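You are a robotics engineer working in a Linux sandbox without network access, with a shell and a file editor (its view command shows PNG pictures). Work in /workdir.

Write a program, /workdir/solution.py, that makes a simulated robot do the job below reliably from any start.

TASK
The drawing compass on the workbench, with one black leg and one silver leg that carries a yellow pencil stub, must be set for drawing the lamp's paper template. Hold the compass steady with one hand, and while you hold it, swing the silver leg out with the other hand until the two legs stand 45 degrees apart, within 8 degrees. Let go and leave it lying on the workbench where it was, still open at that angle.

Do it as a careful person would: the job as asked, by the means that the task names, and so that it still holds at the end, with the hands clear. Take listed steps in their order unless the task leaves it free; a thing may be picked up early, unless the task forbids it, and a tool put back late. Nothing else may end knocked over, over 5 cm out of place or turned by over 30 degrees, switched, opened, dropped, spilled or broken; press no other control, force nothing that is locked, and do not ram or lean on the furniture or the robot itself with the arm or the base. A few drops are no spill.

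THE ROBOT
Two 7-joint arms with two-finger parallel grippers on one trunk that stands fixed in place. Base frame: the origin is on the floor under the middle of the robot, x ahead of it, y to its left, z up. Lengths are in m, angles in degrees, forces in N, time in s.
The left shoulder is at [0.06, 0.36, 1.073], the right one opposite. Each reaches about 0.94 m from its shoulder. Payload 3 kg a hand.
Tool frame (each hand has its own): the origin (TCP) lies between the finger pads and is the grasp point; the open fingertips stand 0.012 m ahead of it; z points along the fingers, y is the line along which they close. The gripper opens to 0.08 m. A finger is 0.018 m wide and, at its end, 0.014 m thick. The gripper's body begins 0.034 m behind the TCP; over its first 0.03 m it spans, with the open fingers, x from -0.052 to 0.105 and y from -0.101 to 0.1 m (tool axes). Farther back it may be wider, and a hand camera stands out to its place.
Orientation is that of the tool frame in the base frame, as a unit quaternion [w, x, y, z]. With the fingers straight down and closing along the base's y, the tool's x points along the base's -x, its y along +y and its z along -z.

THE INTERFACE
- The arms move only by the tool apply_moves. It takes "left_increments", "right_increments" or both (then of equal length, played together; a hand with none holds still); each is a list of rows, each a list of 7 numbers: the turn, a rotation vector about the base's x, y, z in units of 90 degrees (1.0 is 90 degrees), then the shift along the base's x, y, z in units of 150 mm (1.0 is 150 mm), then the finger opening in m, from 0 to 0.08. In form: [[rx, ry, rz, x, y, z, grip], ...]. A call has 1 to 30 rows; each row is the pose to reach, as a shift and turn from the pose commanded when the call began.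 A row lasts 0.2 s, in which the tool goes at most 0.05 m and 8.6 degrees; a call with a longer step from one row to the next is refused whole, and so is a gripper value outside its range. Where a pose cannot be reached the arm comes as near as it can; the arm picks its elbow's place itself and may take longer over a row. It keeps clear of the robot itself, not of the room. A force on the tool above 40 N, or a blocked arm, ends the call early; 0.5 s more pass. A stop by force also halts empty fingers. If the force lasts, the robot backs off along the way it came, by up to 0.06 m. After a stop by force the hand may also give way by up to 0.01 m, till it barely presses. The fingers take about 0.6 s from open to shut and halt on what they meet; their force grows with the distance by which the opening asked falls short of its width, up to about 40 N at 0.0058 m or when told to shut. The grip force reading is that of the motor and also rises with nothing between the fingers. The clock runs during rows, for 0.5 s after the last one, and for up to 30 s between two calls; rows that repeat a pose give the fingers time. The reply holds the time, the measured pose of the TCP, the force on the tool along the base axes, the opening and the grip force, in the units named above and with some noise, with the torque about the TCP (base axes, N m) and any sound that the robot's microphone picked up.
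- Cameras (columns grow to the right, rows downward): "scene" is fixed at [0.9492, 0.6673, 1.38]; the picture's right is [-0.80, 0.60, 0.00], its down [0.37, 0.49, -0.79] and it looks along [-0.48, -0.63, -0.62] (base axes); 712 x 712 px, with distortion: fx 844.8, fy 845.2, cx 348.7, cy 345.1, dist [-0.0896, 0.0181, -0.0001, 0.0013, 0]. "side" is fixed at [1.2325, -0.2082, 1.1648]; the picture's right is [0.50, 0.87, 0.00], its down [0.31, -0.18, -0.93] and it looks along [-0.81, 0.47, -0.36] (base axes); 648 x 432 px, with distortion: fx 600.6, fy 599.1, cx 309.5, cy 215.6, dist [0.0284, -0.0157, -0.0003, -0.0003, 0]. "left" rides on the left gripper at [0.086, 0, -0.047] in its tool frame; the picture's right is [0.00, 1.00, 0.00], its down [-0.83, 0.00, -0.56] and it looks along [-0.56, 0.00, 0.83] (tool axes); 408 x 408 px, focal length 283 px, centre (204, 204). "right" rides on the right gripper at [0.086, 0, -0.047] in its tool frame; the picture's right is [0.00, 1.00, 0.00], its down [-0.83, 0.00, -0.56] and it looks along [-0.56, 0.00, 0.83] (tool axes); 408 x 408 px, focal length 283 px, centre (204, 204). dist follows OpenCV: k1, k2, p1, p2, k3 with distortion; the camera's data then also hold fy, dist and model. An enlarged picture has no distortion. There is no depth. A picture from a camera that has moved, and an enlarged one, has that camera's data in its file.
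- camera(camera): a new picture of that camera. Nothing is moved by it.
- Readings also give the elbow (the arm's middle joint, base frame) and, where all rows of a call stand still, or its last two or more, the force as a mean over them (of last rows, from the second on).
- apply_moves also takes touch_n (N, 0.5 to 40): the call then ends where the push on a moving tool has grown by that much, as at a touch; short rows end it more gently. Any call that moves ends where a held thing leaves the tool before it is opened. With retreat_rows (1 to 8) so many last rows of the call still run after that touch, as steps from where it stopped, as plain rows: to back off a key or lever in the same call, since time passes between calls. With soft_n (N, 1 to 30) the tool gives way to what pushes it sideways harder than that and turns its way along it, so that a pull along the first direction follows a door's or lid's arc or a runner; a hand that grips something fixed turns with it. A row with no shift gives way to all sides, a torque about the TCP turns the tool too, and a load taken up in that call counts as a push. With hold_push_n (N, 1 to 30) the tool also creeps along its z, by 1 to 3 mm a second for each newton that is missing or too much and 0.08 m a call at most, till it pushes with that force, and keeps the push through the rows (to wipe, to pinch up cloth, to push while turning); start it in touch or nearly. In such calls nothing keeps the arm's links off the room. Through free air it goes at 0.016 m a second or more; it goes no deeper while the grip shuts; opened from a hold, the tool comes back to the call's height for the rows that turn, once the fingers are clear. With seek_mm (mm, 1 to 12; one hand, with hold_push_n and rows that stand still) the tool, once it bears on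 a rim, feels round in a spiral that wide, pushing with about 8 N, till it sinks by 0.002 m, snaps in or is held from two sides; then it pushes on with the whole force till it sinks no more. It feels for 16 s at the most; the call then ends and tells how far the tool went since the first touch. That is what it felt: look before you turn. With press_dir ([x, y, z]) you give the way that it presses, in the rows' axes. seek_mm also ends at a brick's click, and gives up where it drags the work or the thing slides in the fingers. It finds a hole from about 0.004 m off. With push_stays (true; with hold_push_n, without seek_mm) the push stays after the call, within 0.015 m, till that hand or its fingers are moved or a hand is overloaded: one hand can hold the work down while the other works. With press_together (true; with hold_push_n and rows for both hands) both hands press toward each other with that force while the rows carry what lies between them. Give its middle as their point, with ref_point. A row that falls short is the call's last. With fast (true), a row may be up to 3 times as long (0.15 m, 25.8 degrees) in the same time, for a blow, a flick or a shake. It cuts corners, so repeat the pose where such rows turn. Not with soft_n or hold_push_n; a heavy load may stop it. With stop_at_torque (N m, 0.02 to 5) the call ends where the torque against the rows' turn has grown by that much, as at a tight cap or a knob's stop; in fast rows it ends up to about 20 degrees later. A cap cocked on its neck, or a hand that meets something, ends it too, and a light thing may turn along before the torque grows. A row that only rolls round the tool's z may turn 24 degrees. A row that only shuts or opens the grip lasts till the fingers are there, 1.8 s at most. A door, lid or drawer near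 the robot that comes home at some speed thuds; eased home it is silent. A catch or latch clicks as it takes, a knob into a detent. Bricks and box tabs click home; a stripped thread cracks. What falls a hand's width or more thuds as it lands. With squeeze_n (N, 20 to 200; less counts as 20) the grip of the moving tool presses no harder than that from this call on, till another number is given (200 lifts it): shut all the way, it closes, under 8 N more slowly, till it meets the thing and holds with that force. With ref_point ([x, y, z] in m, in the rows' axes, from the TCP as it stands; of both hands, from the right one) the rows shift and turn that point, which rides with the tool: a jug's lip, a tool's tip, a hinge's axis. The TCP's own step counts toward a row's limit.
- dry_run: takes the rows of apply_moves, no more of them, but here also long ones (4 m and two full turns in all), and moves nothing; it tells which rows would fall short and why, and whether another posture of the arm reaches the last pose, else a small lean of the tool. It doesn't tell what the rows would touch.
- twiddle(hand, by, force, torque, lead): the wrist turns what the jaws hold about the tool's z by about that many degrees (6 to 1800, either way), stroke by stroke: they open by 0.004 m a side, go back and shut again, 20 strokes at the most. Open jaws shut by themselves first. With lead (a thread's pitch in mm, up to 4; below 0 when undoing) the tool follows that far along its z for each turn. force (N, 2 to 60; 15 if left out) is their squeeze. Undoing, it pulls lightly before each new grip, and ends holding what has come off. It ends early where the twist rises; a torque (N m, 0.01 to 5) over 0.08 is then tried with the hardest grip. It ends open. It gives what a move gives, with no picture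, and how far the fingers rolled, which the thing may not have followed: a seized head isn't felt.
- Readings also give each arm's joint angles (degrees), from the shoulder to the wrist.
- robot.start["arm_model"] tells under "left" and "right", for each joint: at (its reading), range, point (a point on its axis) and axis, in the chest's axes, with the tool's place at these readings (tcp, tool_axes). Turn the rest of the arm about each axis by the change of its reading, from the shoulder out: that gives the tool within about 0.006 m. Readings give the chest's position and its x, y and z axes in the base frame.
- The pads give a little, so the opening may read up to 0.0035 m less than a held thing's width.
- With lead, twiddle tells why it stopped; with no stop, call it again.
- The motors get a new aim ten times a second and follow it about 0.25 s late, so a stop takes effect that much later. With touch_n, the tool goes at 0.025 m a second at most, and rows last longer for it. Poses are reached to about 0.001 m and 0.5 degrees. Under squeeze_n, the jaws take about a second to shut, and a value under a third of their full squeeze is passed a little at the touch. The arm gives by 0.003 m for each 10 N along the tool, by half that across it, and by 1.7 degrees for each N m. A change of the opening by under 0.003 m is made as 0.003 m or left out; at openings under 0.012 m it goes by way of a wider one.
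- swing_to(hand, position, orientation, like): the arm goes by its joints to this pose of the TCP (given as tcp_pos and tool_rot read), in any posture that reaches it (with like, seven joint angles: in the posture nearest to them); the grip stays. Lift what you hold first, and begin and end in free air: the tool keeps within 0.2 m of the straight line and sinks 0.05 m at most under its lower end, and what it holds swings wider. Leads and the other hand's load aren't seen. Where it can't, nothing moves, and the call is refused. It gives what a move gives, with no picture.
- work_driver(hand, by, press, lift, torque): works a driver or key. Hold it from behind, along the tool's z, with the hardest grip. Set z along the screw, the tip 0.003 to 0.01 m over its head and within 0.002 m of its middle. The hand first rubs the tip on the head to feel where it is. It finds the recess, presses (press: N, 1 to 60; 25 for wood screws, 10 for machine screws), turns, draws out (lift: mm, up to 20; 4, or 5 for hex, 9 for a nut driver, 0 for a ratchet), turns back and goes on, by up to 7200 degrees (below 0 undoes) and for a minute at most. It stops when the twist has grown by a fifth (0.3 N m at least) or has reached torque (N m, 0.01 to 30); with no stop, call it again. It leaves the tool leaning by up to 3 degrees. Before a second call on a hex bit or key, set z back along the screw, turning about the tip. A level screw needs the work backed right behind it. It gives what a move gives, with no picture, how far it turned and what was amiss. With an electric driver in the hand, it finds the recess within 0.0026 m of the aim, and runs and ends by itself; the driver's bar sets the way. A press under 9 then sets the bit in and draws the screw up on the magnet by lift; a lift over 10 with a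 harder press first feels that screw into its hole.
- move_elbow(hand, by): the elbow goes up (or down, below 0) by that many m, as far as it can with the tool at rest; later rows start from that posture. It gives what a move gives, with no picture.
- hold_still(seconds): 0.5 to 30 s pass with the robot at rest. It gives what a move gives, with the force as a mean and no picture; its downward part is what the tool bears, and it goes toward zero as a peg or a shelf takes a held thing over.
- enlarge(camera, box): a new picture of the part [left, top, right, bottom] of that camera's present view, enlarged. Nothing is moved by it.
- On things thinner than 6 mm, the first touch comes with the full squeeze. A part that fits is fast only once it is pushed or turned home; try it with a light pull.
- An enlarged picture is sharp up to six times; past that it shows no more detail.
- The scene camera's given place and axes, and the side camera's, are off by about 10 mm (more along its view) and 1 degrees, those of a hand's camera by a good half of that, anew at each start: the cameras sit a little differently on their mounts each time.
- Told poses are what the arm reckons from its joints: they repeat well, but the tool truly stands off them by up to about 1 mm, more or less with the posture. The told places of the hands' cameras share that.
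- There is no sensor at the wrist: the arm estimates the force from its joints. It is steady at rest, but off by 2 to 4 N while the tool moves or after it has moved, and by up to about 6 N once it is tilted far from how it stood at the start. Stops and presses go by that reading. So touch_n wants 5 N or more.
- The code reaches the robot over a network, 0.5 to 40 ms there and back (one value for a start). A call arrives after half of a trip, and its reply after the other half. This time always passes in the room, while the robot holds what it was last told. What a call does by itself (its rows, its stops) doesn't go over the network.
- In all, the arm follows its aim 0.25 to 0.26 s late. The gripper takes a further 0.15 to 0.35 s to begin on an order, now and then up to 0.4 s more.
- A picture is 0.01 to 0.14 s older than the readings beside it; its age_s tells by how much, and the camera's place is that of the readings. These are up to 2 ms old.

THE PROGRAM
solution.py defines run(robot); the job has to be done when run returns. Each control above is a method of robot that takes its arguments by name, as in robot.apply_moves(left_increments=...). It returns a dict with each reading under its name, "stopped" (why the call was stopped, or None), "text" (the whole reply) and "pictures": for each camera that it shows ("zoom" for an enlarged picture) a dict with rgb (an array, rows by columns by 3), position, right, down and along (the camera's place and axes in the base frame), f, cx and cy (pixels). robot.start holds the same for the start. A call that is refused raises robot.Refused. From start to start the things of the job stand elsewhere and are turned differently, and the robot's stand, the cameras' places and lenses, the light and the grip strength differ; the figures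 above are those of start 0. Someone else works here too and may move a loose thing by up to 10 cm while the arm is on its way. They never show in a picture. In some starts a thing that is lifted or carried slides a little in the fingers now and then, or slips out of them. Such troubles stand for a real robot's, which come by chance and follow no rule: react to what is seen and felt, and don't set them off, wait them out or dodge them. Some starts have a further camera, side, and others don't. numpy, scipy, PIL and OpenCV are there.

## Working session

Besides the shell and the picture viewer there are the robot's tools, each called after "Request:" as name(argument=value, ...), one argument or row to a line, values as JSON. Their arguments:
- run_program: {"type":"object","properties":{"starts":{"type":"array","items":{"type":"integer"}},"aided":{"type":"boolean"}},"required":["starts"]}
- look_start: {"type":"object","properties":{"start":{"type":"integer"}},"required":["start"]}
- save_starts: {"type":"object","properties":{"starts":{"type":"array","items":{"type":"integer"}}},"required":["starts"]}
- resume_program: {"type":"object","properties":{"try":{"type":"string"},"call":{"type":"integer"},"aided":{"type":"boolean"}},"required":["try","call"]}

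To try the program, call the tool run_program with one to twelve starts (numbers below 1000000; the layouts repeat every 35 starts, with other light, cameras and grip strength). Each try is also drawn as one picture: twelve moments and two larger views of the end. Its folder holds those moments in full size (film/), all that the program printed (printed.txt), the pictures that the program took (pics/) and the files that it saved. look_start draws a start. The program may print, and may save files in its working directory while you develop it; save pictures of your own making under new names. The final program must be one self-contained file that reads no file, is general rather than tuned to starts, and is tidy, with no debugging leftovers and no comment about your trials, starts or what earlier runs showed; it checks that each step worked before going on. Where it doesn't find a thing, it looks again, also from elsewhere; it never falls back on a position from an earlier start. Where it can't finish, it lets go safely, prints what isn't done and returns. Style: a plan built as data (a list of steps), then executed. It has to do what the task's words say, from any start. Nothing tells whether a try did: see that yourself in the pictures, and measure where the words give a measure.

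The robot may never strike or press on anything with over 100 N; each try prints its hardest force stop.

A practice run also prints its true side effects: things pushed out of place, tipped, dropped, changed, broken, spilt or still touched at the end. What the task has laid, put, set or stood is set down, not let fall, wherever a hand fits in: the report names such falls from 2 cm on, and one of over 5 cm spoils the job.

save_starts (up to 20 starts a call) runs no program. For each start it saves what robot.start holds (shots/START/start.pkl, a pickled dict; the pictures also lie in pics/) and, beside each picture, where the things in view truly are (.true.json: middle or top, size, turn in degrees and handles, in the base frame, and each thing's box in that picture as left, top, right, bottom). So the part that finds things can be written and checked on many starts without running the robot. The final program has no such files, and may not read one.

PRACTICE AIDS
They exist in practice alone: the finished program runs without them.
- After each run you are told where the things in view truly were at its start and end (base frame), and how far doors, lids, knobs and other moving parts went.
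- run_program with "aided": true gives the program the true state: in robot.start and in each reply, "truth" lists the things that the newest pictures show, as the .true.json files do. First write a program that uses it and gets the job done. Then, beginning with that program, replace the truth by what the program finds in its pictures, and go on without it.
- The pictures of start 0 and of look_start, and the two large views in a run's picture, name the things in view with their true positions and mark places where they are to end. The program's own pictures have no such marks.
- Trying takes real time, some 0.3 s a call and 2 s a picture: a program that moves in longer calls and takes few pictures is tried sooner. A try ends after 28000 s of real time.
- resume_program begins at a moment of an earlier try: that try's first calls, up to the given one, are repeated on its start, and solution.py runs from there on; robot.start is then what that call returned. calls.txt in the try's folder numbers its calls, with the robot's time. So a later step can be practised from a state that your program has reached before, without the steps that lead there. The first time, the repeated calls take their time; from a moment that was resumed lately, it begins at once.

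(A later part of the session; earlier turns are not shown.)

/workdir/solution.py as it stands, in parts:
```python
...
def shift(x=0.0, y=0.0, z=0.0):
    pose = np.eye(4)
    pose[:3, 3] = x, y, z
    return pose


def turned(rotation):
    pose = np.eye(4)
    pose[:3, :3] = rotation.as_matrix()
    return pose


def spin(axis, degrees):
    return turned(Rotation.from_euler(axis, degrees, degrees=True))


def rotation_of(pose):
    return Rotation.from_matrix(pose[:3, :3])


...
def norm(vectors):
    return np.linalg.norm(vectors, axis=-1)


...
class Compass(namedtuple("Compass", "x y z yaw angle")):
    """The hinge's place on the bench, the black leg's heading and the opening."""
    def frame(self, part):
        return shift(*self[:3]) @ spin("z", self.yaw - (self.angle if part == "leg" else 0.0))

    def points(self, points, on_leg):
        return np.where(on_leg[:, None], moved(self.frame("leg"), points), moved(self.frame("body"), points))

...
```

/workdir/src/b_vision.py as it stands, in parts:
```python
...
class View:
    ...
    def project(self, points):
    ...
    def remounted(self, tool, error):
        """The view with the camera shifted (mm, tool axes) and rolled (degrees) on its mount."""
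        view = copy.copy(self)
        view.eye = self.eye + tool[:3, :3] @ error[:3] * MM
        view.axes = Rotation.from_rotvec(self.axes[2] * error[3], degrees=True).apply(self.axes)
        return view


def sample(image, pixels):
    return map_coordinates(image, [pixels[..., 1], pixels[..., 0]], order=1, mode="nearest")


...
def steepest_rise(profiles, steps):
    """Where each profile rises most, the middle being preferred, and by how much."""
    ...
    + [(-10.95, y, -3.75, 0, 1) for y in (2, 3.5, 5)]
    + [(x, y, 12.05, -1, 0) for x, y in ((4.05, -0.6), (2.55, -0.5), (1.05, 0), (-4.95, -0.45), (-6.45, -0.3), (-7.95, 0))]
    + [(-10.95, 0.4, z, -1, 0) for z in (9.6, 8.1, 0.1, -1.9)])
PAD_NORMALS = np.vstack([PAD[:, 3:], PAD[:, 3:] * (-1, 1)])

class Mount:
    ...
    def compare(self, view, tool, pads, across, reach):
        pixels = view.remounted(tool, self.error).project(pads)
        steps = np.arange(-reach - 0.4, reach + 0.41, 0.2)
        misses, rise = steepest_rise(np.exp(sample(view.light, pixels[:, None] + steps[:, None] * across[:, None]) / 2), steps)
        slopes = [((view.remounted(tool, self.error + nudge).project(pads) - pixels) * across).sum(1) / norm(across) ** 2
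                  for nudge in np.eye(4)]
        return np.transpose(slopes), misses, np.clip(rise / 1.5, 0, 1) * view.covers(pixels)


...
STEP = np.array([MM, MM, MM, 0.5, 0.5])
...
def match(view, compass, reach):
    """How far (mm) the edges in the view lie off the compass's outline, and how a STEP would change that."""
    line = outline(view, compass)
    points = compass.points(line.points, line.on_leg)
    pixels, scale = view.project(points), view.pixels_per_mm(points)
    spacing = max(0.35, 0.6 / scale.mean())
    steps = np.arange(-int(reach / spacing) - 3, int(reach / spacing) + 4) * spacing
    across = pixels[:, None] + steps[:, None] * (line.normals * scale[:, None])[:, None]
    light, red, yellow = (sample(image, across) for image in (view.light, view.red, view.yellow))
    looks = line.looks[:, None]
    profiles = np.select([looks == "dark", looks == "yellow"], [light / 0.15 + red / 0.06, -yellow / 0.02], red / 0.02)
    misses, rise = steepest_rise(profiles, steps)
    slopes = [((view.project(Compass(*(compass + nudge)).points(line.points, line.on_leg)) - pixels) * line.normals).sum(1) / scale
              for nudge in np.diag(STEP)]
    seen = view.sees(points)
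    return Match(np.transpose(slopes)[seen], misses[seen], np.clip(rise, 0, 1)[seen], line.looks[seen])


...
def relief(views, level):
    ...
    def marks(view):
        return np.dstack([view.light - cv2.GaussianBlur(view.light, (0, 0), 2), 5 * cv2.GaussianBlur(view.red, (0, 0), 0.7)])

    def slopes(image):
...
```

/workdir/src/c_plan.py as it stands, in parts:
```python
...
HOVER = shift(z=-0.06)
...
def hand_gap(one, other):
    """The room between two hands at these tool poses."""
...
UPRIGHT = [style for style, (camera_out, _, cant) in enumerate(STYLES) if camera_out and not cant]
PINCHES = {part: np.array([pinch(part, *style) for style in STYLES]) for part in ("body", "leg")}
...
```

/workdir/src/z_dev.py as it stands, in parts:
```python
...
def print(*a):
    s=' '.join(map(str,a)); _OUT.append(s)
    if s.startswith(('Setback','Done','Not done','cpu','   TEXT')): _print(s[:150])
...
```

```bash
cd /workdir && sed -n 481,860p solution.py
```

```text
class Bench:
    """The bench round the compass: its front edge, and the room beside what else is on it."""

    CELL, HALF, LAYER = 0.005, 0.5, 0.02

    def __init__(self, views, compass):
        self.edge, self.inward = front_edge(views[-1], compass)
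        self.corner = compass.middle() - (self.HALF, self.HALF, 0)
        things = relief(views, compass.z)
        own = norm(things[:, None] - compass.skeleton()).min(1, initial=1.0) < 0.02
        self.things = things[~own & (self.inside(things) > 0.015)]
        layer, i, j = self.cells(self.things + 0.015 * UP)
        tops = np.full((int(2 * self.HALF / self.CELL),) * 2, -1)
        tops[0, 0] = 10
        np.maximum.at(tops, (i, j), layer)
        self.room = np.array([distance_transform_edt(tops < k) * self.CELL for k in range(11)])

    def cells(self, points):
        i, j, layer = np.moveaxis((points - self.corner) / (self.CELL, self.CELL, self.LAYER), -1, 0).astype(int)
        last = int(2 * self.HALF / self.CELL) - 1
        return layer.clip(0, 10), i.clip(0, last), j.clip(0, last)

    def inside(self, points):
        return (points - self.edge) @ self.inward

    def crowding(self, points):
        """A cost for a set of points (or each of many) that comes close to other things."""
        cells = self.cells(points)
        wanted = np.where(cells[0] > 0, 0.03, 0.012)
        return 10 * np.maximum(wanted - self.room[cells], 0).max(-1) / MM


# ---------------------------------------------------------- arms and grips

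OPENING, NARROW = 0.024, 0.015
LIFT = 0.016
HOVER = shift(z=-0.06)
DOWN = spin("y", 180)
ROLL_MIDDLE = {"left": -45.0, "right": 45.0}

# The hand as boxes (x from, x to, half width in y, z from, z to) in its tool frame.
HAND = np.array([
    (-9, 9, 26, -20, 12), (-11, 11, 39, -38, -20), (-24, 24, 103, -62, -34),
    (-32, 32, 105, -100, -62), (-53, -20, 19, -84, -34), (74, 112, 15, -84, -38),
    (25, 80, 10, -108, -55), (-34, 34, 96, -152, -100), (-44, 44, 44, -295, -100)]) * MM
HAND_LOW = HAND[:, [0, 2, 3]] * (1, -1, 1)
HAND_HIGH = HAND[:, [1, 2, 4]]
FINGERTIPS = np.array([(x, y, 12) for x in (-9, 9) for y in (-25, 25)]) * MM


def hand_corners():
    return np.array([list(itertools.product(*zip(low, high))) for low, high in zip(HAND_LOW, HAND_HIGH)])


def hand_edges(spacing):
    return np.vstack([np.linspace(a, b, int(norm(a - b) / spacing) + 2)
                      for corners in hand_corners() for a, b in itertools.combinations(corners, 2)
                      if np.count_nonzero(a - b) == 1])


HAND_POINTS = np.unique(hand_edges(0.018).round(5), axis=0)


def hand_gap(one, other):
    """The room between two hands at these tool poses."""
    def gap(relative):
        points = moved(relative, HAND_POINTS)[:, None]
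        return norm(np.maximum(np.maximum(HAND_LOW - points, points - HAND_HIGH), 0)).min()
    relative = np.linalg.solve(one, other)
    return min(gap(relative), gap(np.linalg.inv(relative)))


def wrist(tool):
    return tool[..., :3, 3] - 0.207 * tool[..., :3, 2]


def forearm(hand, tool):
    back = SHOULDER[hand] - wrist(tool)
    back /= norm(back)[..., None]
    return wrist(tool)[..., None, :] + np.arange(0, 0.4, 0.075)[:, None] * back[..., None, :]


def arm_gap(hand, tool, other_tool):
    """The room between the two forearms."""
    one, other = forearm(hand, tool), forearm(OTHER[hand], other_tool)
    return norm(one[..., :, None, :] - other[..., None, :, :]).min((-1, -2)) - 0.15


def shoulder_seen(hand, tool):
    """The shoulder's x, y and z from the wrist, in the tool's axes."""
    return np.einsum("...i,...ij->j...", SHOULDER[hand] - wrist(tool), tool[..., :3, :3])


def wrist_roll(hand, tool):
    """How far the last joint stands from the middle of its range."""
    x, y, _ = shoulder_seen(hand, tool)
    return wrap(np.degrees(np.arctan2(y, x)) - ROLL_MIDDLE[hand])


def spare_reach(hand, tool):
    """How much farther the arm could stretch; below 0 also where the wrist can't roll so far."""
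    x, y, z = shoulder_seen(hand, tool)
    return np.where(np.abs(wrist_roll(hand, tool)) < 154, 0.719 - np.hypot(np.hypot(x, y) - 0.088, z), -1.0)


def pinch(part, camera_out, lean, cant):
    """The tool's pose in a part's frame, with a fingertip's corner on the bench.

    The fingers straddle the stem right at the hub, or the pencil's front end just
    clear of the clamp. The hand leans out toward the free end, away from the other hand.
    """
    if part == "body":
        root = spin("z", 180) @ shift(x=9.3 * MM)
    else:
        root = shift(*on_pencil(99)[:2] * MM) @ spin("z", PENCIL_SLANT)
    tip = shift(9 * MM * np.cos(np.radians(lean)), 0, np.sin(np.radians([lean, abs(cant)])) @ (9 * MM, 25 * MM))
    return root @ tip @ spin("x", cant) @ spin("y", lean) @ spin("z", 180 * camera_out) @ DOWN @ shift(z=-12 * MM)


# A camera on the outer side would meet the bench at more lean, one on the inner
# side the other hand at less. A little cant to the side lengthens the reach, but
# only fairly upright hands hold firmly enough to bear the hinge's friction.
STYLES = [(camera_out, lean, cant) for cant in (0, -5, 5)
          for camera_out, lean in ((True, 8), (True, 14), (True, 19), (False, 31), (False, 36))]
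UPRIGHT = [style for style, (camera_out, _, cant) in enumerate(STYLES) if camera_out and not cant]
PINCHES = {part: np.array([pinch(part, *style) for style in STYLES]) for part in ("body", "leg")}
LEAN_COST = {part: weight * np.array([lean ** 2 + 80 * cant ** 2 for _, lean, cant in STYLES])
             for part, weight in (("body", 0.15), ("leg", 0.03))}
Grip = namedtuple("Grip", "hand part style")


def tool_for(grip, compass):
    return compass.frame(grip.part) @ PINCHES[grip.part][grip.style]


def as_held(grip, tool, compass):
    """Where the compass is, going by the tool that has this grip."""
    frame = tool @ np.linalg.inv(PINCHES[grip.part][grip.style])
    heading = np.degrees(np.arctan2(frame[1, 0], frame[0, 0]))
    return compass._replace(x=frame[0, 3], y=frame[1, 3], yaw=heading + compass.angle * (grip.part == "leg"))


def short_of(room, wanted, weight):
    """A cost that grows by the weight for each mm of room missing; endless with none at all."""
    return np.where(room > 0, weight * np.maximum(wanted - room, 0) / MM, np.inf)


# ---------------------------------------------------------------- planning

# Costs count like so many mm of sliding.
ANY_SLIDE, NO_FOOTING, EXTRA_ROUND = 120, 200, 500
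OVERSHOOT = 6.0
Plan = namedtuple("Plan", "cost steps rest")
NO_PLAN = Plan(np.inf, None, None)


def slides(compass, span, step, most_turn, turn_step):
    """Places round a compass, nearest first, each with a measure of how far off it is."""
    shifts = np.arange(-span, span + step / 2, step).round(4)
    turns = np.arange(-most_turn, most_turn + 1, turn_step)
    for far, move in sorted((np.hypot(dx, dy) / MM + 1.2 * abs(turn), (dx, dy, turn))
                            for dx in shifts for dy in shifts for turn in turns):
        yield far, compass.slid(*move)


def sliding(grip, start, end):
    far, turn = start.offset(end)
    return [("slide", end, grip)] if far > 3 * MM or turn > 3 else []


class Planner:
    """Picks hands, grips and places by their costs, and writes them down as steps."""

    def __init__(self, bench, compass, home, shunned):
        self.bench, self.compass, self.shunned = bench, compass, shunned
        self.home = home._replace(z=compass.z, angle=GOAL)

    def strain(self, hand, part, *stages):
        """For each style of pinching the part: the cost of doing so at all these stages."""
        worst = 0.0
        for compass in stages:
            tools = compass.frame(part) @ PINCHES[part]
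            spare = np.minimum(spare_reach(hand, tools), spare_reach(hand, tools @ HOVER))
            cost = short_of(spare - 2 * MM, 12 * MM, 2)
            within = np.isfinite(cost)
            cost[within] += self.bench.crowding(moved(tools[within], HAND_POINTS))
            worst = np.maximum(worst, cost)
        return worst

    def awkwardness(self, hand, part):
        return LEAN_COST[part] + [40 * self.shunned.count(Grip(hand, part, style)) for style in range(len(STYLES))]

    def footing(self, part, compass):
        """For each style: whether the compass lies flat and the lowest fingertip comes down on the bench."""
        tips = moved(compass.frame(part) @ PINCHES[part], FINGERTIPS)
        flat = self.bench.inside(compass.points(FEET, np.array([False, True]))).min() > 5 * MM
        return flat & ((self.bench.inside(tips) > 10 * MM) & (tips[..., 2] < compass.z + MM)).any(-1)

    def overhang(self, compass):
        """The cost of having the balance point or the hinge near the bench's edge, or beyond it."""
        inside = self.bench.inside(np.array([compass.balance_point(), compass[:3]]))
        return np.maximum((0.025, 0.008) - inside, 0) @ (6, 4) / MM

    def unrest(self, compass):
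        """The cost of lying there: about to tip off, or against something."""
        return self.overhang(compass) + self.bench.crowding(compass.skeleton())

    def perch(self, compass):
        """The cost of being let go there."""
        return self.unrest(compass) if self.bench.inside(compass.balance_point()) > 0.01 else np.inf

    def passage(self, grip, start, end):
        """The cost of the way between two stages."""
        stages = start.way_to(end, 9)
        tools = np.array([tool_for(grip, stage) for stage in stages])
        spare = spare_reach(grip.hand, tools)
        if spare.min() < min(spare[0], 0):
            return np.inf
        return self.bench.crowding(moved(tools, HAND_POINTS)).max() + max(map(self.unrest, stages)) / 3

    def homes(self):
        """Places that pass for where the compass was, with their costs."""
        return [(3 * far, place) for far, place in slides(self.home, 0.032, 0.008, 16, 8)
                if self.home.offset(place)[0] < 0.035]

    def carrying(self, grips, places):
        """One of these grips (with their costs) slides the compass to one of these places and lets go."""
        best = NO_PLAN
        for cost, place in places:
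            if cost + min(grips.values()) >= best.cost:
                break
            cost += self.perch(place)
            strains = {where: self.strain(*where, place) for where in {grip[:2] for grip in grips}}
            for grip, own in grips.items():
                total = cost + own + strains[grip[:2]][grip.style]
                if total < best.cost:
                    total += self.passage(grip, self.compass, place)
                if total < best.cost:
                    steps = [("catch", grip), ("carry", place, grip)]
                    if self.footing(grip.part, self.compass)[grip.style]:
                        steps = [("take", grip), *sliding(grip, self.compass, place)]
                    best = Plan(total, [*steps, ("leave", grip.hand)], place)
        return best

    def moving(self, places):
        """Either hand takes the compass to one of these places."""
        grips = {}
        for hand, part in itertools.product(SHOULDER, PINCHES):
            costs = self.strain(hand, part, self.compass) + self.awkwardness(hand, part)
            for style, footing in enumerate(self.footing(part, self.compass)):
                grips[Grip(hand, part, style)] = costs[style] + NO_FOOTING * (not footing)
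        return self.carrying(grips, places)

    def fetching(self):
        """Either hand brings the compass to where it lies well on the bench, in easy reach of an upright hand."""
        def handy(place):
            return self.bench.inside(place.skeleton()).min() > 0.015 and any(
                ((self.strain(hand, part, place) < 10) & self.footing(part, place))[UPRIGHT].any()
                for hand, part in itertools.product(SHOULDER, PINCHES))

        places = ((far, place) for far, place in slides(self.compass, 0.2, 0.02, 90, 10) if far > 15 and handy(place))
        return self.moving(places)._replace(rest=None)

    def stowing(self, grips):
        """Steps by which hands that hold the compass get rid of it where it can't fall."""
        plan = NO_PLAN
        if self.overhang(self.compass):
            plan = self.carrying(dict.fromkeys(grips, 0), ((far / 2, place) for far, place
                                                           in slides(self.compass, 0.06, 0.015, 90, 15)))
        (_, keeper), *steps = plan.steps or [("take", grips[0]), ("leave", grips[0].hand)]
        return [("leave", grip.hand) for grip in grips if grip != keeper] + steps

    def haven(self, grips):
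        """Where the compass could fall as it lies: the place in reach of all these grips where it lies best."""
        least, best = np.inf, None
        if np.isinf(self.perch(self.compass)):
            for far, place in slides(self.compass, 0.06, 0.01, 45, 5):
                cost = far / 2 + self.perch(place)
                for grip in grips:
                    if cost < least:
                        cost += self.strain(grip.hand, grip.part, place)[grip.style]
                    if cost < least:
                        cost += self.passage(grip, self.compass, place)
                if cost < least:
                    least, best = cost, place
        return best

    def pairing(self, opened):
        """The cost of each style of holding the stem beside each style of holding the pencil."""
        room = np.zeros((len(STYLES),) * 2)
        for stem, pencil in itertools.product(UPRIGHT, UPRIGHT):
            room[stem, pencil] = min(
                hand_gap(stage.frame("body") @ PINCHES["body"][stem] @ a, stage.frame("leg") @ PINCHES["leg"][pencil] @ b)
                for stage in (self.compass, opened) for a, b in ((shift(), shift()), (shift(), HOVER), (HOVER, shift())))
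        return short_of(room - 20 * MM, 8 * MM, 8)

    def crew(self, holder, pairing):
        """With this hand on the stem, for each pair of styles: what it costs wherever the work is done,
        who grips first and who takes the compass back (0 holder, 1 mover, 2 an extra round), and where to."""
        homes, costs = self.homes(), pairing
        fetch, back, rests = [], [], []
        for hand, part, shape in ((holder, "body", (-1, 1)), (OTHER[holder], "leg", (1, -1))):
            ends = np.array([cost + self.perch(place) + self.strain(hand, part, place) for cost, place in homes])
            rests.append([homes[i][1] for i in ends.argmin(0)])
            back.append(ends.min(0).reshape(shape) + 10 * (part == "leg"))
            start = np.where(self.footing(part, self.compass), self.strain(hand, part, self.compass), np.inf)
            fetch.append(start.reshape(shape) + 10 * (part == "leg"))
            costs = costs + self.awkwardness(hand, part).reshape(shape)
        fetch, back = np.array(np.broadcast_arrays(*fetch)), np.array(np.broadcast_arrays(*back, EXTRA_ROUND))
        return holder, costs + fetch.min(0) + back.min(0), fetch.argmin(0), back.argmin(0), rests

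    def job_at(self, work, grips, first, last, rests):
        """The plan for opening the compass at this place, with the cost of its passages."""
        now, done = self.compass, work._replace(angle=GOAL)
        cost = self.passage(grips[1], work, done)
        if last == 2:
            cost, ending, rest = cost + self.perch(done), [("leave", grip.hand) for grip in grips[::-1]], None
        else:
            grip, rest = grips[last], rests[last][grips[last].style]
            cost += self.passage(grip, done, rest)
            ending = [("leave", OTHER[grip.hand]), *sliding(grip, done, rest), ("leave", grip.hand)]
        return Plan(cost + self.passage(grips[first], now, work),
                    [("take", grips[first]), *sliding(grips[first], now, work),
                     ("take", grips[1 - first]), ("swing", grips[1]), ("secure", *grips), *ending], rest)

    def opening(self):
        """The best plan for setting the angle."""
        swung = GOAL + np.copysign(OVERSHOOT, GOAL - self.compass.angle)
        pairing = self.pairing(self.compass._replace(angle=swung))
        crews = [self.crew(holder, pairing) for holder in SHOULDER]
        least = min(crew[1].min() for crew in crews)
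        best = NO_PLAN
        for far, work in slides(self.compass, 0.24, 0.02, 100, 10):
            far += ANY_SLIDE * (far > 0)
            if far + least >= best.cost:
                break
            opened = work._replace(angle=swung)
            for holder, costs, first, last, rests in crews:
                costs = far + costs + self.strain(holder, "body", work)[:, None]
                if costs.min() >= best.cost:
                    continue
                costs += self.strain(OTHER[holder], "leg", work, opened)
                if costs.min() >= best.cost:
                    continue
                stems = (work.frame("body") @ PINCHES["body"])[:, None]
                for stage in (work, opened):
                    costs += short_of(arm_gap(holder, stems, stage.frame("leg") @ PINCHES["leg"]) - 28 * MM, 30 * MM, 1)
                styles = np.unravel_index(costs.argmin(), costs.shape)
                if costs[styles] < best.cost:
                    grips = Grip(holder, "body", styles[0]), Grip(OTHER[holder], "leg", styles[1])
                    plan = self.job_at(work, grips, first[styles], last[styles], rests)
                    if plan.cost + costs[styles] < best.cost:
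                        best = plan._replace(cost=plan.cost + costs[styles])
        return best

# ------------------------------------------------------------------ moving

ALOFT = 1.06
GIVE = 0.15 * MM    # of an arm, for each N across the tool
STANDBY = {hand: shift(0.42, 1.25 * shoulder[1], ALOFT) @ DOWN for hand, shoulder in SHOULDER.items()}
FINGERS = (np.array([(-11, 12, -38), (-11, -32, -38)]) * MM, np.array([(9, 32, 12), (9, -12, 12)]) * MM)


def glide(hand, start, end, step=0.03):
    """Poses along the straight line, turning the way that the wrist's roll allows."""
    headings = [np.degrees(np.arctan2(-tool[0, 1], tool[1, 1])) for tool in (start, end)]
    roll = wrist_roll(hand, end) - wrist_roll(hand, start)
    turn = roll + wrap(headings[1] - headings[0] - roll)
    tilt = (rotation_of(start).inv() * rotation_of(spin("z", -turn) @ end)).as_rotvec()
    way = (end - start)[:3, 3]
    count = int(max(norm(way) / step, (abs(turn) + np.degrees(norm(tilt))) / 5.5)) + 1
    return [shift(*(start[:3, 3] + t * way)) @ spin("z", t * turn) @ turned(rotation_of(start) * Rotation.from_rotvec(t * tilt))
            for t in np.arange(1, count + 1) / count]


class Arms:
    """The robot's two arms, moved by absolute poses."""
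```

```bash
cd /workdir && sed -n 861,1250p solution.py
```

```text
    def __init__(self, robot):
        self.robot, self.reading = robot, robot.start
        self.opening = {hand: 0.08 for hand in SHOULDER}
        self.mounts = {hand: Mount() for hand in SHOULDER}
        for hand, mount in self.mounts.items():
            mount.learn(View(robot.start["pictures"][hand]), self.tool(hand), self.width(hand))

    def tool(self, hand):
        w, *xyz = self.reading[hand + "_tool_rot"]
        return shift(*self.reading[hand + "_tcp_pos"]) @ turned(Rotation.from_quat([*xyz, w]))

    def width(self, hand):
        return self.reading[hand + "_gripper_width"]

    def rows(self, paths):
        """The arguments for a move along paths, which give equally many poses for each moving hand."""
        def row(hand, pose):
            start = self.tool(hand)
            turn = rotation_of(pose @ np.linalg.inv(start)).as_rotvec(degrees=True)
            return np.r_[turn / 90, (pose - start)[:3, 3] / 0.15, self.opening[hand]].tolist()

        return {hand + "_increments": [row(hand, pose) for pose in poses] for hand, poses in paths.items()}

    def play(self, paths, **options):
        """Go along the paths; returns why the hands stopped early, or None."""
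        for first in range(0, max(map(len, paths.values())), 30):
            rows = self.rows({hand: poses[first:first + 30] for hand, poses in paths.items()})
            self.reading = self.robot.apply_moves(**rows, **options)
            if self.reading["stopped"]:
                break
        return self.reading["stopped"]

    def follow(self, paths, **options):
        """Go along the paths and make sure of arriving."""
        stopped = self.play({hand: poses + poses[-1:] for hand, poses in paths.items()}, **options)
        leeway = 5 * MM + GIVE * options.get("touch_n", 0)
        for hand, poses in paths.items():
            miss = np.linalg.solve(poses[-1], self.tool(hand))
            if stopped or norm(miss[:3, 3]) > leeway or np.degrees(rotation_of(miss).magnitude()) > 4:
                raise Setback(f"the {hand} hand didn't arrive ({stopped or 'it fell short'})")

    def go(self, hand, goal, step=0.03, **options):
        self.follow({hand: glide(hand, self.tool(hand), goal, step)}, **options)

    def sink(self, hand, goal):
        """Go slowly toward the goal; returns whether the hand touched something on the way."""
        return bool(self.play({hand: glide(hand, self.tool(hand), goal, 2 * MM)}, touch_n=5))

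    def rehearse(self, paths):
        sparse = {hand: poses[::-1][::len(poses) // 30 + 1][::-1] for hand, poses in paths.items()}
        if "would fall short" in self.robot.dry_run(**self.rows(sparse))["text"]:
            raise Setback("an arm can't make that move")

    def travel(self, hand, goal, bench):
        """Go through free air, by way of the point that keeps best clear of the other hand and the things."""
        start, other = self.tool(hand), self.tool(OTHER[hand])
        low = min(start, goal, key=lambda tool: tool[2, 3])

        def route(up, out, bearing):
            via = shift(out * np.cos(bearing), out * np.sin(bearing), up) @ low
            return glide(hand, start, via) + glide(hand, via, goal)

        def cost(poses):
            tools = np.array(poses)
            room = np.minimum([hand_gap(tool, other) for tool in tools], arm_gap(hand, tools, other) + 0.03)
            return (len(poses) + np.sum(np.maximum(0.06 - room, 0) ** 2) / 0.01 ** 2 + 1e4 * (room.min() < 5 * MM)
                    + 1e3 * (spare_reach(hand, tools).min() < 0) + bench.crowding(moved(tools, HAND_POINTS)).max())

        asides = [(0, 0), *itertools.product((0.07, 0.16), np.arange(8) * np.pi / 4)]
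        self.follow({hand: min((route(up, *aside) for up in (0.04, 0.13) for aside in asides), key=cost)})

    def jaws(self, hand, opening):
        self.opening[hand] = opening
        self.play({hand: [self.tool(hand)] * 5})

    def look(self, hand):
        """A picture from the hand's camera, which also teaches how that camera sits."""
        view = View(self.robot.camera(camera=hand)["pictures"][hand])
        self.mounts[hand].learn(view, self.tool(hand), self.width(hand))
        view.blinds = [(self.tool(OTHER[hand]), HAND_LOW, HAND_HIGH)]
        if self.opening[hand] == OPENING:
            view.blinds.append((self.tool(hand), *FINGERS))
        return view

    def look_closer(self, hand, view, point):
        middle, half = view.project(point), 105 * view.pixels_per_mm(point)
        corner = np.clip(middle - half, 0, np.maximum(view.size - 2 * half, 0))
        box = np.r_[corner, np.minimum(corner + 2 * half, view.size)].astype(int).tolist()
        return View(self.robot.enlarge(camera=hand, box=box)["pictures"]["zoom"])

    def corrected(self, hand, view):
        return view.remounted(self.tool(hand), self.mounts[hand].error)


# ----------------------------------------------------------------- the job

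ROUNDS = 10
GOOD_ENOUGH = 5.0   # an opening seen this near the goal is left as it is
BENCH_HEIGHTS = np.arange(0.66, 0.91, 0.03)
THINNEST, THICKEST = 2 * MM, {"body": 7.5 * MM, "leg": 9 * MM}
SKIM = 0.7 * MM     # the fingertips' height over the bench
HOP = 10 * MM       # an overhanging compass is lifted so much, to clear the bench's edge
PRYING = 4.3 / MM   # the stem's turn in the fingers, per widening of the jaws
MOST_PRYING = 11.0  # turned farther than this, the stem would leave the fingers
HEIGHT_KNOWN, PLACE_KNOWN = np.array([(10, 10, 0.1), (0.5, 0.5, 3)]) * MM
Sighting = namedtuple("Sighting", "score compass bench")


class Job:
    """What is known of the compass and the hands, and the steps that a plan can name."""

    def __init__(self, robot):
        self.robot, self.arms = robot, Arms(robot)
        self.compass = self.bench = self.home = self.rest = None
        self.heights = BENCH_HEIGHTS
        self.touched = False
        self.flex, self.last_swing = 1.0, 0
        self.at_work = {}
        self.shunned = []

    # Looking

    def calibrate(self, hand):
        """Show a hand's camera its finger pads as they stand over a grip."""
        self.park(hand)
        self.arms.jaws(hand, OPENING)
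        self.arms.look(hand)

    def likely_places(self):
        """Where to look for the compass: where it was last, where a fixed camera shows it, all over the bench."""
        if self.compass:
            yield self.compass.middle()
        for camera in ("scene", "side"):
            if camera in self.robot.start["pictures"]:
                view = View(self.robot.camera(camera=camera)["pictures"][camera])
                _, compass = find([view], (0.8, 0.0), 0.5, self.heights[::2])
                if compass:
                    yield compass.middle()
        for x, y in itertools.product((0.8, 0.62), (0.15, -0.15, 0.4, -0.4)):
            yield np.array([x, y, np.median(self.heights)])

    def view_from_above(self, place):
        """Look at a place from three sides, and closer at what may be the compass."""
        arms = self.arms
        hand = min(SHOULDER, key=lambda hand: norm(place - SHOULDER[hand]))
        dx, dy, _ = place - SHOULDER[hand]
        ray = shift(*SHOULDER[hand][:2], ALOFT) @ spin("z", np.degrees(np.arctan2(dy, dx)))
        ahead = min(np.hypot(dx, dy) - 0.07, 0.77)
        self.park(OTHER[hand])
        arms.opening[hand] = 0.08
        views = []
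        for back, aside in ((0.07, 0.05), (0.07, -0.05), (0.0, 0.0)):
            arms.go(hand, ray @ shift(ahead - back, aside) @ DOWN @ spin("y", -10))
            views.insert(0, arms.look(hand))
        views = [arms.corrected(hand, view) for view in views]
        score, rough = find(views, place, 0.3, self.heights)
        sighting = Sighting(score, None, None)
        if rough:
            close = arms.corrected(hand, arms.look_closer(hand, views[0], rough.middle()))
            _, fine = fit([close], rough, np.array([0.02, 0.02, 0.01, 10, 10]))
            sighting = Sighting(score, Compass(*np.mean([rough, fine], 0)), Bench(views, rough))
        self.park(hand)
        return sighting

    def survey(self):
        best = Sighting(0.0, None, None)
        for place in self.likely_places():
            sighting = self.view_from_above(place)
            if sighting.compass and norm((sighting.compass.middle() - place)[:2]) > 0.07:
                sighting = self.view_from_above(sighting.compass.middle())
            best = max(best, sighting, key=lambda sighting: sighting.score)
            if best.score > 0.44:
                break
        if not best.compass:
            raise Setback("the compass is nowhere to be seen")
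        self.compass, self.bench = best.compass, best.bench
        if not self.touched:
            self.home = self.rest = self.compass
        self.flex = np.clip(self.flex + self.last_swing * (GOAL - self.compass.angle), -4, 8)
        self.last_swing = 0

    def sight(self, view, guess, doubt):
        """From just above the grip: make sure that the compass is still there, and just where."""
        score, compass = fit([view], guess, np.array([*doubt, 5, 2]))
        far, turn = self.compass.offset(compass)
        if score < 0.27 or far > 0.014 or turn > 12:
            raise Setback("the compass isn't where it should be")
        self.compass = compass

    # Steps

    def holds(self):
        return [grip for hand, grip in self.at_work.items() if grip and self.arms.width(hand) > THINNEST]

    def hover(self, grip):
        """Bring the open hand over its grip; returns what its camera sees."""
        self.at_work[grip.hand] = None
        self.arms.opening[grip.hand] = OPENING
        self.arms.travel(grip.hand, tool_for(grip, self.compass) @ HOVER, self.bench)
        return self.arms.corrected(grip.hand, self.arms.look(grip.hand))

    def take(self, grip):
        """Grip a part at the bench's level, which the first hand feels."""
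        first, view = not self.holds(), self.hover(grip)
        self.sight(view, self.compass, HEIGHT_KNOWN)
        floor = self.compass.z + self.feel_bench(grip)
        if first and np.isfinite(floor):
            self.sight(view, self.compass._replace(z=floor), HEIGHT_KNOWN)
            self.heights = [floor]
        self.close_on(grip, max(floor + SKIM - self.compass.z, 0))

    def catch(self, grip):
        """Grip a part that sags over the bench's edge, at the height where it is seen."""
        self.sight(self.hover(grip), self.compass, PLACE_KNOWN)
        self.arms.opening[grip.hand] = NARROW
        self.close_on(grip, max(self.feel_bench(grip) + SKIM, -2 * MM))

    def feel_bench(self, grip):
        """Let the fingertips down till they touch twice alike; returns how much higher than expected."""
        arms, hand, tool = self.arms, grip.hand, tool_for(grip, self.compass)
        arms.go(hand, shift(z=LIFT) @ tool, 0.005, touch_n=8)
        last = np.inf
        for _ in range(4):
            if not arms.sink(hand, shift(z=-8 * MM) @ tool):
                return -np.inf
            height = arms.tool(hand)[2, 3] - tool[2, 3]
            if abs(height - last) < 0.7 * MM and height < 6.5 * MM:
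                return height
            last = height
            arms.go(hand, shift(z=height + 3 * MM) @ tool)
        raise Setback(f"something is under the {hand} hand's fingers")

    def close_on(self, grip, height):
        """Shut the jaws; where they catch the hub or the clamp, try again a little farther out."""
        arms, hand = self.arms, grip.hand
        opening = arms.opening[hand]
        for _ in range(3):
            tool = shift(z=height) @ tool_for(grip, self.compass)
            arms.go(hand, tool)
            arms.jaws(hand, 0.0)
            if arms.width(hand) < THICKEST[grip.part]:
                break
            arms.jaws(hand, opening)
            outward = tool[:2, 3] - self.compass.middle()[:2]
            self.compass = self.compass.slid(*outward / norm(outward) * 3 * MM, 0)
        if not THINNEST < arms.width(hand) < THICKEST[grip.part]:
            raise Setback(f"the {hand} hand has no proper hold")
        self.at_work[hand], self.touched = grip, True

    def lead(self, grips, stages, limit):
        """Move the gripped parts through these stages, pushing no harder than the limit."""
        paths = {}
        for hand, part, _ in grips:
            held = np.linalg.solve(self.compass.frame(part), self.arms.tool(hand))
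            paths[hand] = [stage.frame(part) @ held for stage in stages]
        self.arms.rehearse(paths)
        self.arms.follow(paths, touch_n=limit)
        self.compass = stages[-1]
        if len(self.holds()) < len(self.at_work):
            raise Setback("the compass has slipped out of the fingers")

    def slide(self, place, *grips):
        far, turn = self.compass.offset(place)
        stages = self.compass.way_to(place._replace(angle=self.compass.angle), int(far / 0.006 + turn / 3) + 2)
        self.lead(grips, stages[1:], 12)

    def carry(self, place, grip):
        """Lift the compass clear of the bench's edge, take it to the place and set it down."""
        level = self.compass.z
        self.lead([grip], [self.compass._replace(z=level + HOP)], 12)
        self.slide(place, grip)
        self.arms.sink(grip.hand, shift(z=-HOP) @ self.arms.tool(grip.hand))
        self.compass = self.compass._replace(z=level)

    def secure(self, *grips):
        """Before one hand lets go: where the compass could fall, both slide it farther onto the bench."""
        place = self.planner().haven(grips)
        if place:
            self.slide(place, *grips)

    def swing(self, grip):
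        """Swing the leg past the goal by as much as the hold on the stem gives, and ease back.

        The hand also twists and pushes the pencil, which takes load off that hold;
        it does so more as the stem pries the jaws apart, but keeps clear of the other hand.
        """
        arms, holder, start = self.arms, OTHER[grip.hand], self.compass
        held = np.linalg.solve(start.frame("leg"), arms.tool(grip.hand))
        way, snug = np.sign(GOAL - start.angle), arms.width(holder)
        angle, prying, urge = start.angle, 0.0, 4.0
        while prying < MOST_PRYING and (rest := way * (GOAL - angle) + self.flex + prying) > 1.5:
            aim = angle + way * min(rest, 8)
            stages = [start._replace(angle=aim).urged(way * by) for by in np.linspace(urge, 0, 9)]
            stages = [stage for stage in stages if hand_gap(stage.frame("leg") @ held, arms.tool(holder)) > 10 * MM]
            if not stages:
                break
            self.lead([grip], self.compass.way_to(stages[0], 7)[1:] + stages[:1], 30)
            angle, prying = aim, PRYING * (arms.width(holder) - snug)
            urge = np.clip(3 + prying, urge, 8)
        eased = start._replace(angle=angle - way * (self.flex + prying))
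        self.lead([grip], self.compass.way_to(eased, 8)[1:], 30)
        if abs(eased.angle - GOAL) > 4:
            raise Setback("the hold on the stem gives too much")
        self.last_swing = way

    def leave(self, hand):
        """Let go and get clear."""
        arms, tool = self.arms, self.arms.tool(hand)
        self.at_work[hand] = None
        if not arms.opening[hand]:
            arms.jaws(hand, OPENING if self.bench.inside(tool[:3, 3]) > 0 else NARROW)
            if arms.width(hand) < arms.opening[hand] - 4 * MM:
                raise Setback(f"the {hand} hand doesn't open")
        if tool[2, 3] < self.compass.z + 0.04:
            free = shift(z=LIFT) @ tool
            arms.follow({hand: glide(hand, tool, free, 0.005) + glide(hand, free, tool @ HOVER, 0.015)})
        arms.travel(hand, STANDBY[hand], self.bench)
        del self.at_work[hand]

    def park(self, hand):
        if norm((self.arms.tool(hand) - STANDBY[hand])[:3, 3]) > 0.01:
            self.arms.go(hand, STANDBY[hand])

    # Rounds

    def planner(self):
        return Planner(self.bench, self.compass, self.home, self.shunned)

    def plan(self):
        """The steps that are still to do."""
        planner, (far, turn) = self.planner(), self.rest.offset(self.compass)
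        if abs(self.compass.angle - GOAL) > GOOD_ENOUGH:
            plan = planner.opening()
            plan = plan if plan.steps else planner.fetching()
        elif far > 0.012 or turn > 8:
            plan = planner.moving(planner.homes())
        else:
            return []
        if not plan.steps:
            raise Setback("the hands can't get at the compass where it lies")
        self.rest = plan.rest or self.home
        return plan.steps

    def retreat(self):
        """The steps that get the hands clear, the empty ones first."""
        holds = self.holds()
        steps = [("leave", hand) for hand, grip in self.at_work.items() if grip not in holds]
        if holds:
            self.compass = as_held(holds[0], self.arms.tool(holds[0].hand), self.compass)
            steps += self.planner().stowing(holds)
        return steps

    def shortfall(self):
        if not self.compass:
            return "the compass wasn't found"
        if abs(self.compass.angle - GOAL) > GOOD_ENOUGH:
            return f"the compass isn't opened to {GOAL:.0f} degrees"
        return "the opened compass isn't seen lying in its place"

    def execute(self, steps):
        for name, *arguments in steps:
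            try:
                getattr(self, name)(*arguments)
            except Setback:
                self.shunned += [grip for grip in arguments if isinstance(grip, Grip)]
                raise


def run(robot):
    job = Job(robot)
    troubles = (Setback, robot.Refused)
    preparations = [("calibrate", "left"), ("calibrate", "right")]
    for _ in range(ROUNDS):
        try:
            job.execute([*preparations, ("survey",)])
            preparations = []
            steps = job.plan()
            if not steps:
                print(f"Done: the compass lies in its place, open at {job.compass.angle:.0f} degrees.")
                return
            job.execute(steps)
        except troubles as trouble:
            print(f"Setback: {trouble}.")
            for step in job.retreat():
                try:
                    job.execute([step])
                except troubles as further:
                    print(f"Setback while letting go: {further}.")
    print(f"Not done: {job.shortfall()}.")
```

```bash
cd /workdir && cp -r src src_021 && python3 - <<'EOF'
import re
def sub(path, old, new):
    s = open(path).read()
    assert s.count(old) == 1, (path, old, s.count(old))
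    open(path, "w").write(s.replace(old, new))

sub("src/b_vision.py",
"""    + [(x, y, 12.05, -1, 0) for x, y in ((4.05, -0.6), (2.55, -0.5), (1.05, 0), (-4.95, -0.45), (-6.45, -0.3), (-7.95, 0))]
""",
"""    + [(x, y, 12.05, -1, 0)
       for x, y in ((4.05, -0.6), (2.55, -0.5), (1.05, 0), (-4.95, -0.45), (-6.45, -0.3), (-7.95, 0))]
""")
sub("src/b_vision.py",
"""        misses, rise = steepest_rise(np.exp(sample(view.light, pixels[:, None] + steps[:, None] * across[:, None]) / 2), steps)
        slopes = [((view.remounted(tool, self.error + nudge).project(pads) - pixels) * across).sum(1) / norm(across) ** 2
                  for nudge in np.eye(4)]
""",
"""        profiles = np.exp(sample(view.light, pixels[:, None] + steps[:, None] * across[:, None]) / 2)
        misses, rise = steepest_rise(profiles, steps)
        nudged = [view.remounted(tool, self.error + nudge).project(pads) for nudge in np.eye(4)]
        slopes = [((there - pixels) * across).sum(1) / norm(across) ** 2 for there in nudged]
""")
sub("src/b_vision.py",
"""    slopes = [((view.project(Compass(*(compass + nudge)).points(line.points, line.on_leg)) - pixels) * line.normals).sum(1) / scale
              for nudge in np.diag(STEP)]
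""",
"""    nudged = [view.project(Compass(*(compass + nudge)).points(line.points, line.on_leg)) for nudge in np.diag(STEP)]
    slopes = [((there - pixels) * line.normals).sum(1) / scale for there in nudged]
""")
sub("src/b_vision.py",
"""        return np.dstack([view.light - cv2.GaussianBlur(view.light, (0, 0), 2), 5 * cv2.GaussianBlur(view.red, (0, 0), 0.7)])
""",
"""        sharp = view.light - cv2.GaussianBlur(view.light, (0, 0), 2)
        return np.dstack([sharp, 5 * cv2.GaussianBlur(view.red, (0, 0), 0.7)])
""")
sub("src/c_plan.py",
"""        for stem, pencil in itertools.product(UPRIGHT, UPRIGHT):
            room[stem, pencil] = min(
                hand_gap(stage.frame("body") @ PINCHES["body"][stem] @ a, stage.frame("leg") @ PINCHES["leg"][pencil] @ b)
                for stage in (self.compass, opened) for a, b in ((shift(), shift()), (shift(), HOVER), (HOVER, shift())))
""",
"""        heights = (shift(), shift()), (shift(), HOVER), (HOVER, shift())
        for stem, pencil in itertools.product(UPRIGHT, UPRIGHT):
            room[stem, pencil] = min(hand_gap(stage.frame("body") @ PINCHES["body"][stem] @ a,
                                              stage.frame("leg") @ PINCHES["leg"][pencil] @ b)
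                                     for stage in (self.compass, opened) for a, b in heights)
""")
sub("src/d_job.py",
"""    return [shift(*(start[:3, 3] + t * way)) @ spin("z", t * turn) @ turned(rotation_of(start) * Rotation.from_rotvec(t * tilt))
            for t in np.arange(1, count + 1) / count]
""",
"""    return [shift(*(start[:3, 3] + t * way)) @ spin("z", t * turn)
            @ turned(rotation_of(start) * Rotation.from_rotvec(t * tilt))
            for t in np.arange(1, count + 1) / count]
""")
s = open("src/d_job.py").read()
if not s.startswith("\n\n"):
    open("src/d_job.py", "w").write("\n" + s)
EOF
sh mk.sh final; awk 'length>120{print FILENAME": "FNR": "$0}' solution.py; grep -n -B3 '^# ---' solution.py | head -70; python3 -c "import ast;ast.parse(open('/workdir/solution.py').read())"; python3 -c "
import sys; sys.path.insert(0,'/workdir'); import solution; print('ok')"; grep -n 'truth\|open(\|pickle\|print(' solution.py
```

```text
29-    """A step didn't work out."""
30-
31-
32:# ---------------------------------------------------------------- geometry
--
64-    return np.linalg.norm(vectors, axis=-1)
65-
66-
67:# ------------------------------------------------------------- the compass
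--
151-                for t in np.linspace(0, 1, count)]
152-
153-
154:# ---------------------------------------------------------------- pictures
--
283-        return np.transpose(slopes), misses, np.clip(rise / 1.5, 0, 1) * view.covers(pixels)
284-
285-
286:# ----------------------------------------------------- finding the compass
--
427-    return best
428-
429-
430:# --------------------------------------------------------------- the bench
--
515-        return 10 * np.maximum(wanted - self.room[cells], 0).max(-1) / MM
516-
517-
518:# ---------------------------------------------------------- arms and grips
--
630-    return np.where(room > 0, weight * np.maximum(wanted - room, 0) / MM, np.inf)
631-
632-
633:# ---------------------------------------------------------------- planning
--
840-        return best
841-
842-
843:# ------------------------------------------------------------------ moving
--
958-        return view.remounted(self.tool(hand), self.mounts[hand].error)
959-
960-
961:# ----------------------------------------------------------------- the job
ok
1245:                print(f"Done: the compass lies in its place, open at {job.compass.angle:.0f} degrees.")
1249:            print(f"Setback: {trouble}.")
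1254:                    print(f"Setback while letting go: {further}.")
1255:    print(f"Not done: {job.shortfall()}.")
```

Request:
run_program(
  starts=[400,401,402,403,404,405,406,407,408,409,410,411],
  aided=false,
)

```text
start 400: the program ran to its end; ended at 128 s after 59 calls; force stops 0; side effects: none; picture: runs/022_start400/film.png
truly, at the start (base frame, m): drawing compass middle [0.706, -0.105, 0.786], turned 142.0 degrees; compass leg middle [0.709, -0.077, 0.786], turned to 12.0 degrees (shut 0.0, open 75.0)
truly, at the end (base frame, m): drawing compass middle [0.701, -0.111, 0.786], turned 142.0 degrees; compass leg middle [0.74, -0.073, 0.786], turned to 42.6 degrees (shut 0.0, open 75.0)
truly, parts that move: compass leg turns from 0 (shut) to 75 (open) degrees: 12 at the start, 11.5 to 42.6 on the way, 42.6 at the end
Done: the compass lies in its place, open at 43 degrees.

start 401: the program ran to its end; ended at 142 s after 63 calls; force stops 0; side effects: none; picture: runs/022_start401/film.png
truly, at the start (base frame, m): drawing compass middle [0.871, -0.038, 0.786], turned -12.0 degrees; compass leg middle [0.881, -0.065, 0.786], turned to 12.0 degrees (shut 0.0, open 75.0); pencil middle [0.838, -0.535, 0.784], turned 4.0 degrees
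truly, at the end (base frame, m): drawing compass middle [0.876, -0.033, 0.786], turned -13.0 degrees; compass leg middle [0.853, -0.086, 0.786], turned to 46.5 degrees (shut 0.0, open 75.0)
truly, parts that move: compass leg turns from 0 (shut) to 75 (open) degrees: 12 at the start, 12 to 46.5 on the way, 46.5 at the end
Done: the compass lies in its place, open at 47 degrees.

start 402: the program ran to its end; ended at 131 s after 63 calls; force stops 0; side effects: none; picture: runs/022_start402/film.png
truly, at the start (base frame, m): drawing compass middle [0.692, -0.067, 0.786], turned -179.0 degrees; compass leg middle [0.677, -0.043, 0.786], turned to 12.0 degrees (shut 0.0, open 75.0); pencil middle [0.842, -0.535, 0.784], turned 4.0 degrees
truly, at the end (base frame, m): drawing compass middle [0.694, -0.066, 0.786], turned -178.0 degrees; compass leg middle [0.702, -0.008, 0.786], turned to 46.7 degrees (shut 0.0, open 75.0)
truly, parts that move: compass leg turns from 0 (shut) to 75 (open) degrees: 12 at the start, 11.6 to 46.7 on the way, 46.7 at the end
Done: the compass lies in its place, open at 46 degrees.

start 403: the program ran to its end; ended at 151 s after 63 calls; force stops 0; side effects: none; picture: runs/022_start403/film.png
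truly, at the start (base frame, m): drawing compass middle [0.763, -0.098, 0.786], turned 52.0 degrees; compass leg middle [0.791, -0.101, 0.786], turned to 12.0 degrees (shut 0.0, open 75.0); pipe lamp body middle [1.008, 0.31, 0.836], turned -114.0 degrees; small powder cup middle [1.023, 0.178, 0.796], turned -90.0 degrees
truly, at the end (base frame, m): drawing compass middle [0.78, -0.117, 0.786], turned 67.0 degrees; compass leg middle [0.828, -0.147, 0.786], turned to 44.8 degrees (shut 0.0, open 75.0)
truly, parts that move: compass leg turns from 0 (shut) to 75 (open) degrees: 12 at the start, 11.9 to 44.8 on the way, 44.8 at the end
Done: the compass lies in its place, open at 45 degrees.

start 404: the program ran to its end; ended at 120 s after 61 calls; force stops 0; side effects: none; picture: runs/022_start404/film.png
truly, at the start (base frame, m): drawing compass middle [0.755, 0.136, 0.786], turned -49.0 degrees; compass leg middle [0.746, 0.109, 0.786], turned to 12.0 degrees (shut 0.0, open 75.0)
truly, at the end (base frame, m): drawing compass middle [0.757, 0.136, 0.786], turned -49.0 degrees; compass leg middle [0.708, 0.105, 0.786], turned to 45.5 degrees (shut 0.0, open 75.0)
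truly, parts that move: compass leg turns from 0 (shut) to 75 (open) degrees: 12 at the start, 12 to 45.5 on the way, 45.5 at the end
Done: the compass lies in its place, open at 46 degrees.

start 405: the program ran to its end; ended at 137 s after 63 calls; force stops 0; side effects: none; picture: runs/022_start405/film.png
truly, at the start (base frame, m): drawing compass middle [0.806, -0.132, 0.786], turned -166.0 degrees; compass leg middle [0.786, -0.112, 0.786], turned to 12.0 degrees (shut 0.0, open 75.0); pencil middle [0.874, -0.585, 0.784], turned 4.0 degrees; teaspoon middle [0.98, -0.165, 0.787], turned -8.0 degrees; paper sheet middle [1.005, -0.4, 0.78], its own corners [[0.897, -0.254, 0.78], [0.902, -0.55, 0.78], [1.112, -0.547, 0.78], [1.107, -0.25, 0.78]], 100% lying open
truly, at the end (base frame, m): drawing compass middle [0.804, -0.131, 0.786], turned -164.0 degrees; compass leg middle [0.8, -0.072, 0.786], turned to 47.5 degrees (shut 0.0, open 75.0)
truly, parts that move: compass leg turns from 0 (shut) to 75 (open) degrees: 12 at the start, 12 to 47.5 on the way, 47.5 at the end
Done: the compass lies in its place, open at 48 degrees.

start 406: the program ran to its end; ended at 133 s after 63 calls; force stops 0; side effects: none; picture: runs/022_start406/film.png
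truly, at the start (base frame, m): drawing compass middle [0.706, 0.168, 0.786], turned -141.0 degrees; compass leg middle [0.679, 0.177, 0.786], turned to 12.0 degrees (shut 0.0, open 75.0)
truly, at the end (base frame, m): drawing compass middle [0.707, 0.167, 0.786], turned -141.0 degrees; compass leg middle [0.679, 0.218, 0.786], turned to 46.6 degrees (shut 0.0, open 75.0)
truly, parts that move: compass leg turns from 0 (shut) to 75 (open) degrees: 12 at the start, 12 to 46.7 on the way, 46.6 at the end
Done: the compass lies in its place, open at 47 degrees.

start 407: the program ran to its end; ended at 122 s after 57 calls; force stops 0; side effects: none; picture: runs/022_start407/film.png
truly, at the start (base frame, m): drawing compass middle [0.709, -0.177, 0.786], turned -47.0 degrees; compass leg middle [0.702, -0.204, 0.786], turned to 12.0 degrees (shut 0.0, open 75.0); small powder cup middle [1.023, 0.178, 0.796], turned -90.0 degrees; pipe lamp body middle [1.008, 0.31, 0.836], turned -114.0 degrees
truly, at the end (base frame, m): drawing compass middle [0.712, -0.178, 0.786], turned -47.0 degrees; compass leg middle [0.662, -0.209, 0.786], turned to 46.9 degrees (shut 0.0, open 75.0)
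truly, parts that move: compass leg turns from 0 (shut) to 75 (open) degrees: 12 at the start, 12 to 46.9 on the way, 46.9 at the end
Done: the compass lies in its place, open at 47 degrees.

start 408: the program ran to its end; ended at 132 s after 61 calls; force stops 0; side effects: none; picture: runs/022_start408/film.png
truly, at the start (base frame, m): drawing compass middle [0.756, -0.08, 0.786], turned 100.0 degrees; compass leg middle [0.777, -0.062, 0.786], turned to 12.0 degrees (shut 0.0, open 75.0); pipe lamp body middle [0.958, 0.31, 0.836], turned -114.0 degrees
truly, at the end (base frame, m): drawing compass middle [0.758, -0.077, 0.786], turned 99.0 degrees; compass leg middle [0.815, -0.077, 0.786], turned to 44.4 degrees (shut 0.0, open 75.0)
truly, parts that move: compass leg turns from 0 (shut) to 75 (open) degrees: 12 at the start, 11.4 to 44.4 on the way, 44.4 at the end; kitchen scale tare button slides from 0 (shut) to 2 (open) mm: -0 at the start, -0 to -0 on the way, -0 at the end
Done: the compass lies in its place, open at 45 degrees.

start 409: the program ran to its end; ended at 131 s after 61 calls; force stops 0; side effects: none; picture: runs/022_start409/film.png
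truly, at the start (base frame, m): drawing compass middle [0.853, 0.01, 0.786], turned -55.0 degrees; compass leg middle [0.841, -0.016, 0.786], turned to 12.0 degrees (shut 0.0, open 75.0); pencil middle [0.852, -0.535, 0.784], turned 4.0 degrees
truly, at the end (base frame, m): drawing compass middle [0.854, 0.008, 0.786], turned -54.0 degrees; compass leg middle [0.802, -0.017, 0.786], turned to 46.2 degrees (shut 0.0, open 75.0)
truly, parts that move: compass leg turns from 0 (shut) to 75 (open) degrees: 12 at the start, 12 to 46.2 on the way, 46.2 at the end
Done: the compass lies in its place, open at 47 degrees.

start 410: the program ran to its end; ended at 137 s after 63 calls; force stops 0; side effects: none; picture: runs/022_start410/film.png
truly, at the start (base frame, m): drawing compass middle [0.819, -0.004, 0.786], turned 145.0 degrees; compass leg middle [0.82, 0.025, 0.786], turned to 12.0 degrees (shut 0.0, open 75.0)
truly, at the end (base frame, m): drawing compass middle [0.818, -0.006, 0.786], turned 155.0 degrees; compass leg middle [0.853, 0.042, 0.786], turned to 47.1 degrees (shut 0.0, open 75.0)
truly, parts that move: compass leg turns from 0 (shut) to 75 (open) degrees: 12 at the start, 12 to 47.1 on the way, 47.1 at the end
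Done: the compass lies in its place, open at 47 degrees.

start 411: the program ran to its end; ended at 128 s after 61 calls; force stops 0; side effects: none; picture: runs/022_start411/film.png
truly, at the start (base frame, m): drawing compass middle [0.672, 0.113, 0.786], turned 50.0 degrees; compass leg middle [0.7, 0.108, 0.786], turned to 12.0 degrees (shut 0.0, open 75.0)
truly, at the end (base frame, m): drawing compass middle [0.669, 0.112, 0.786], turned 46.0 degrees; compass leg middle [0.703, 0.069, 0.786], turned to 43.2 degrees (shut 0.0, open 75.0)
truly, parts that move: compass leg turns from 0 (shut) to 75 (open) degrees: 12 at the start, 11.9 to 43.2 on the way, 43.2 at the end
Done: the compass lies in its place, open at 44 degrees.
```

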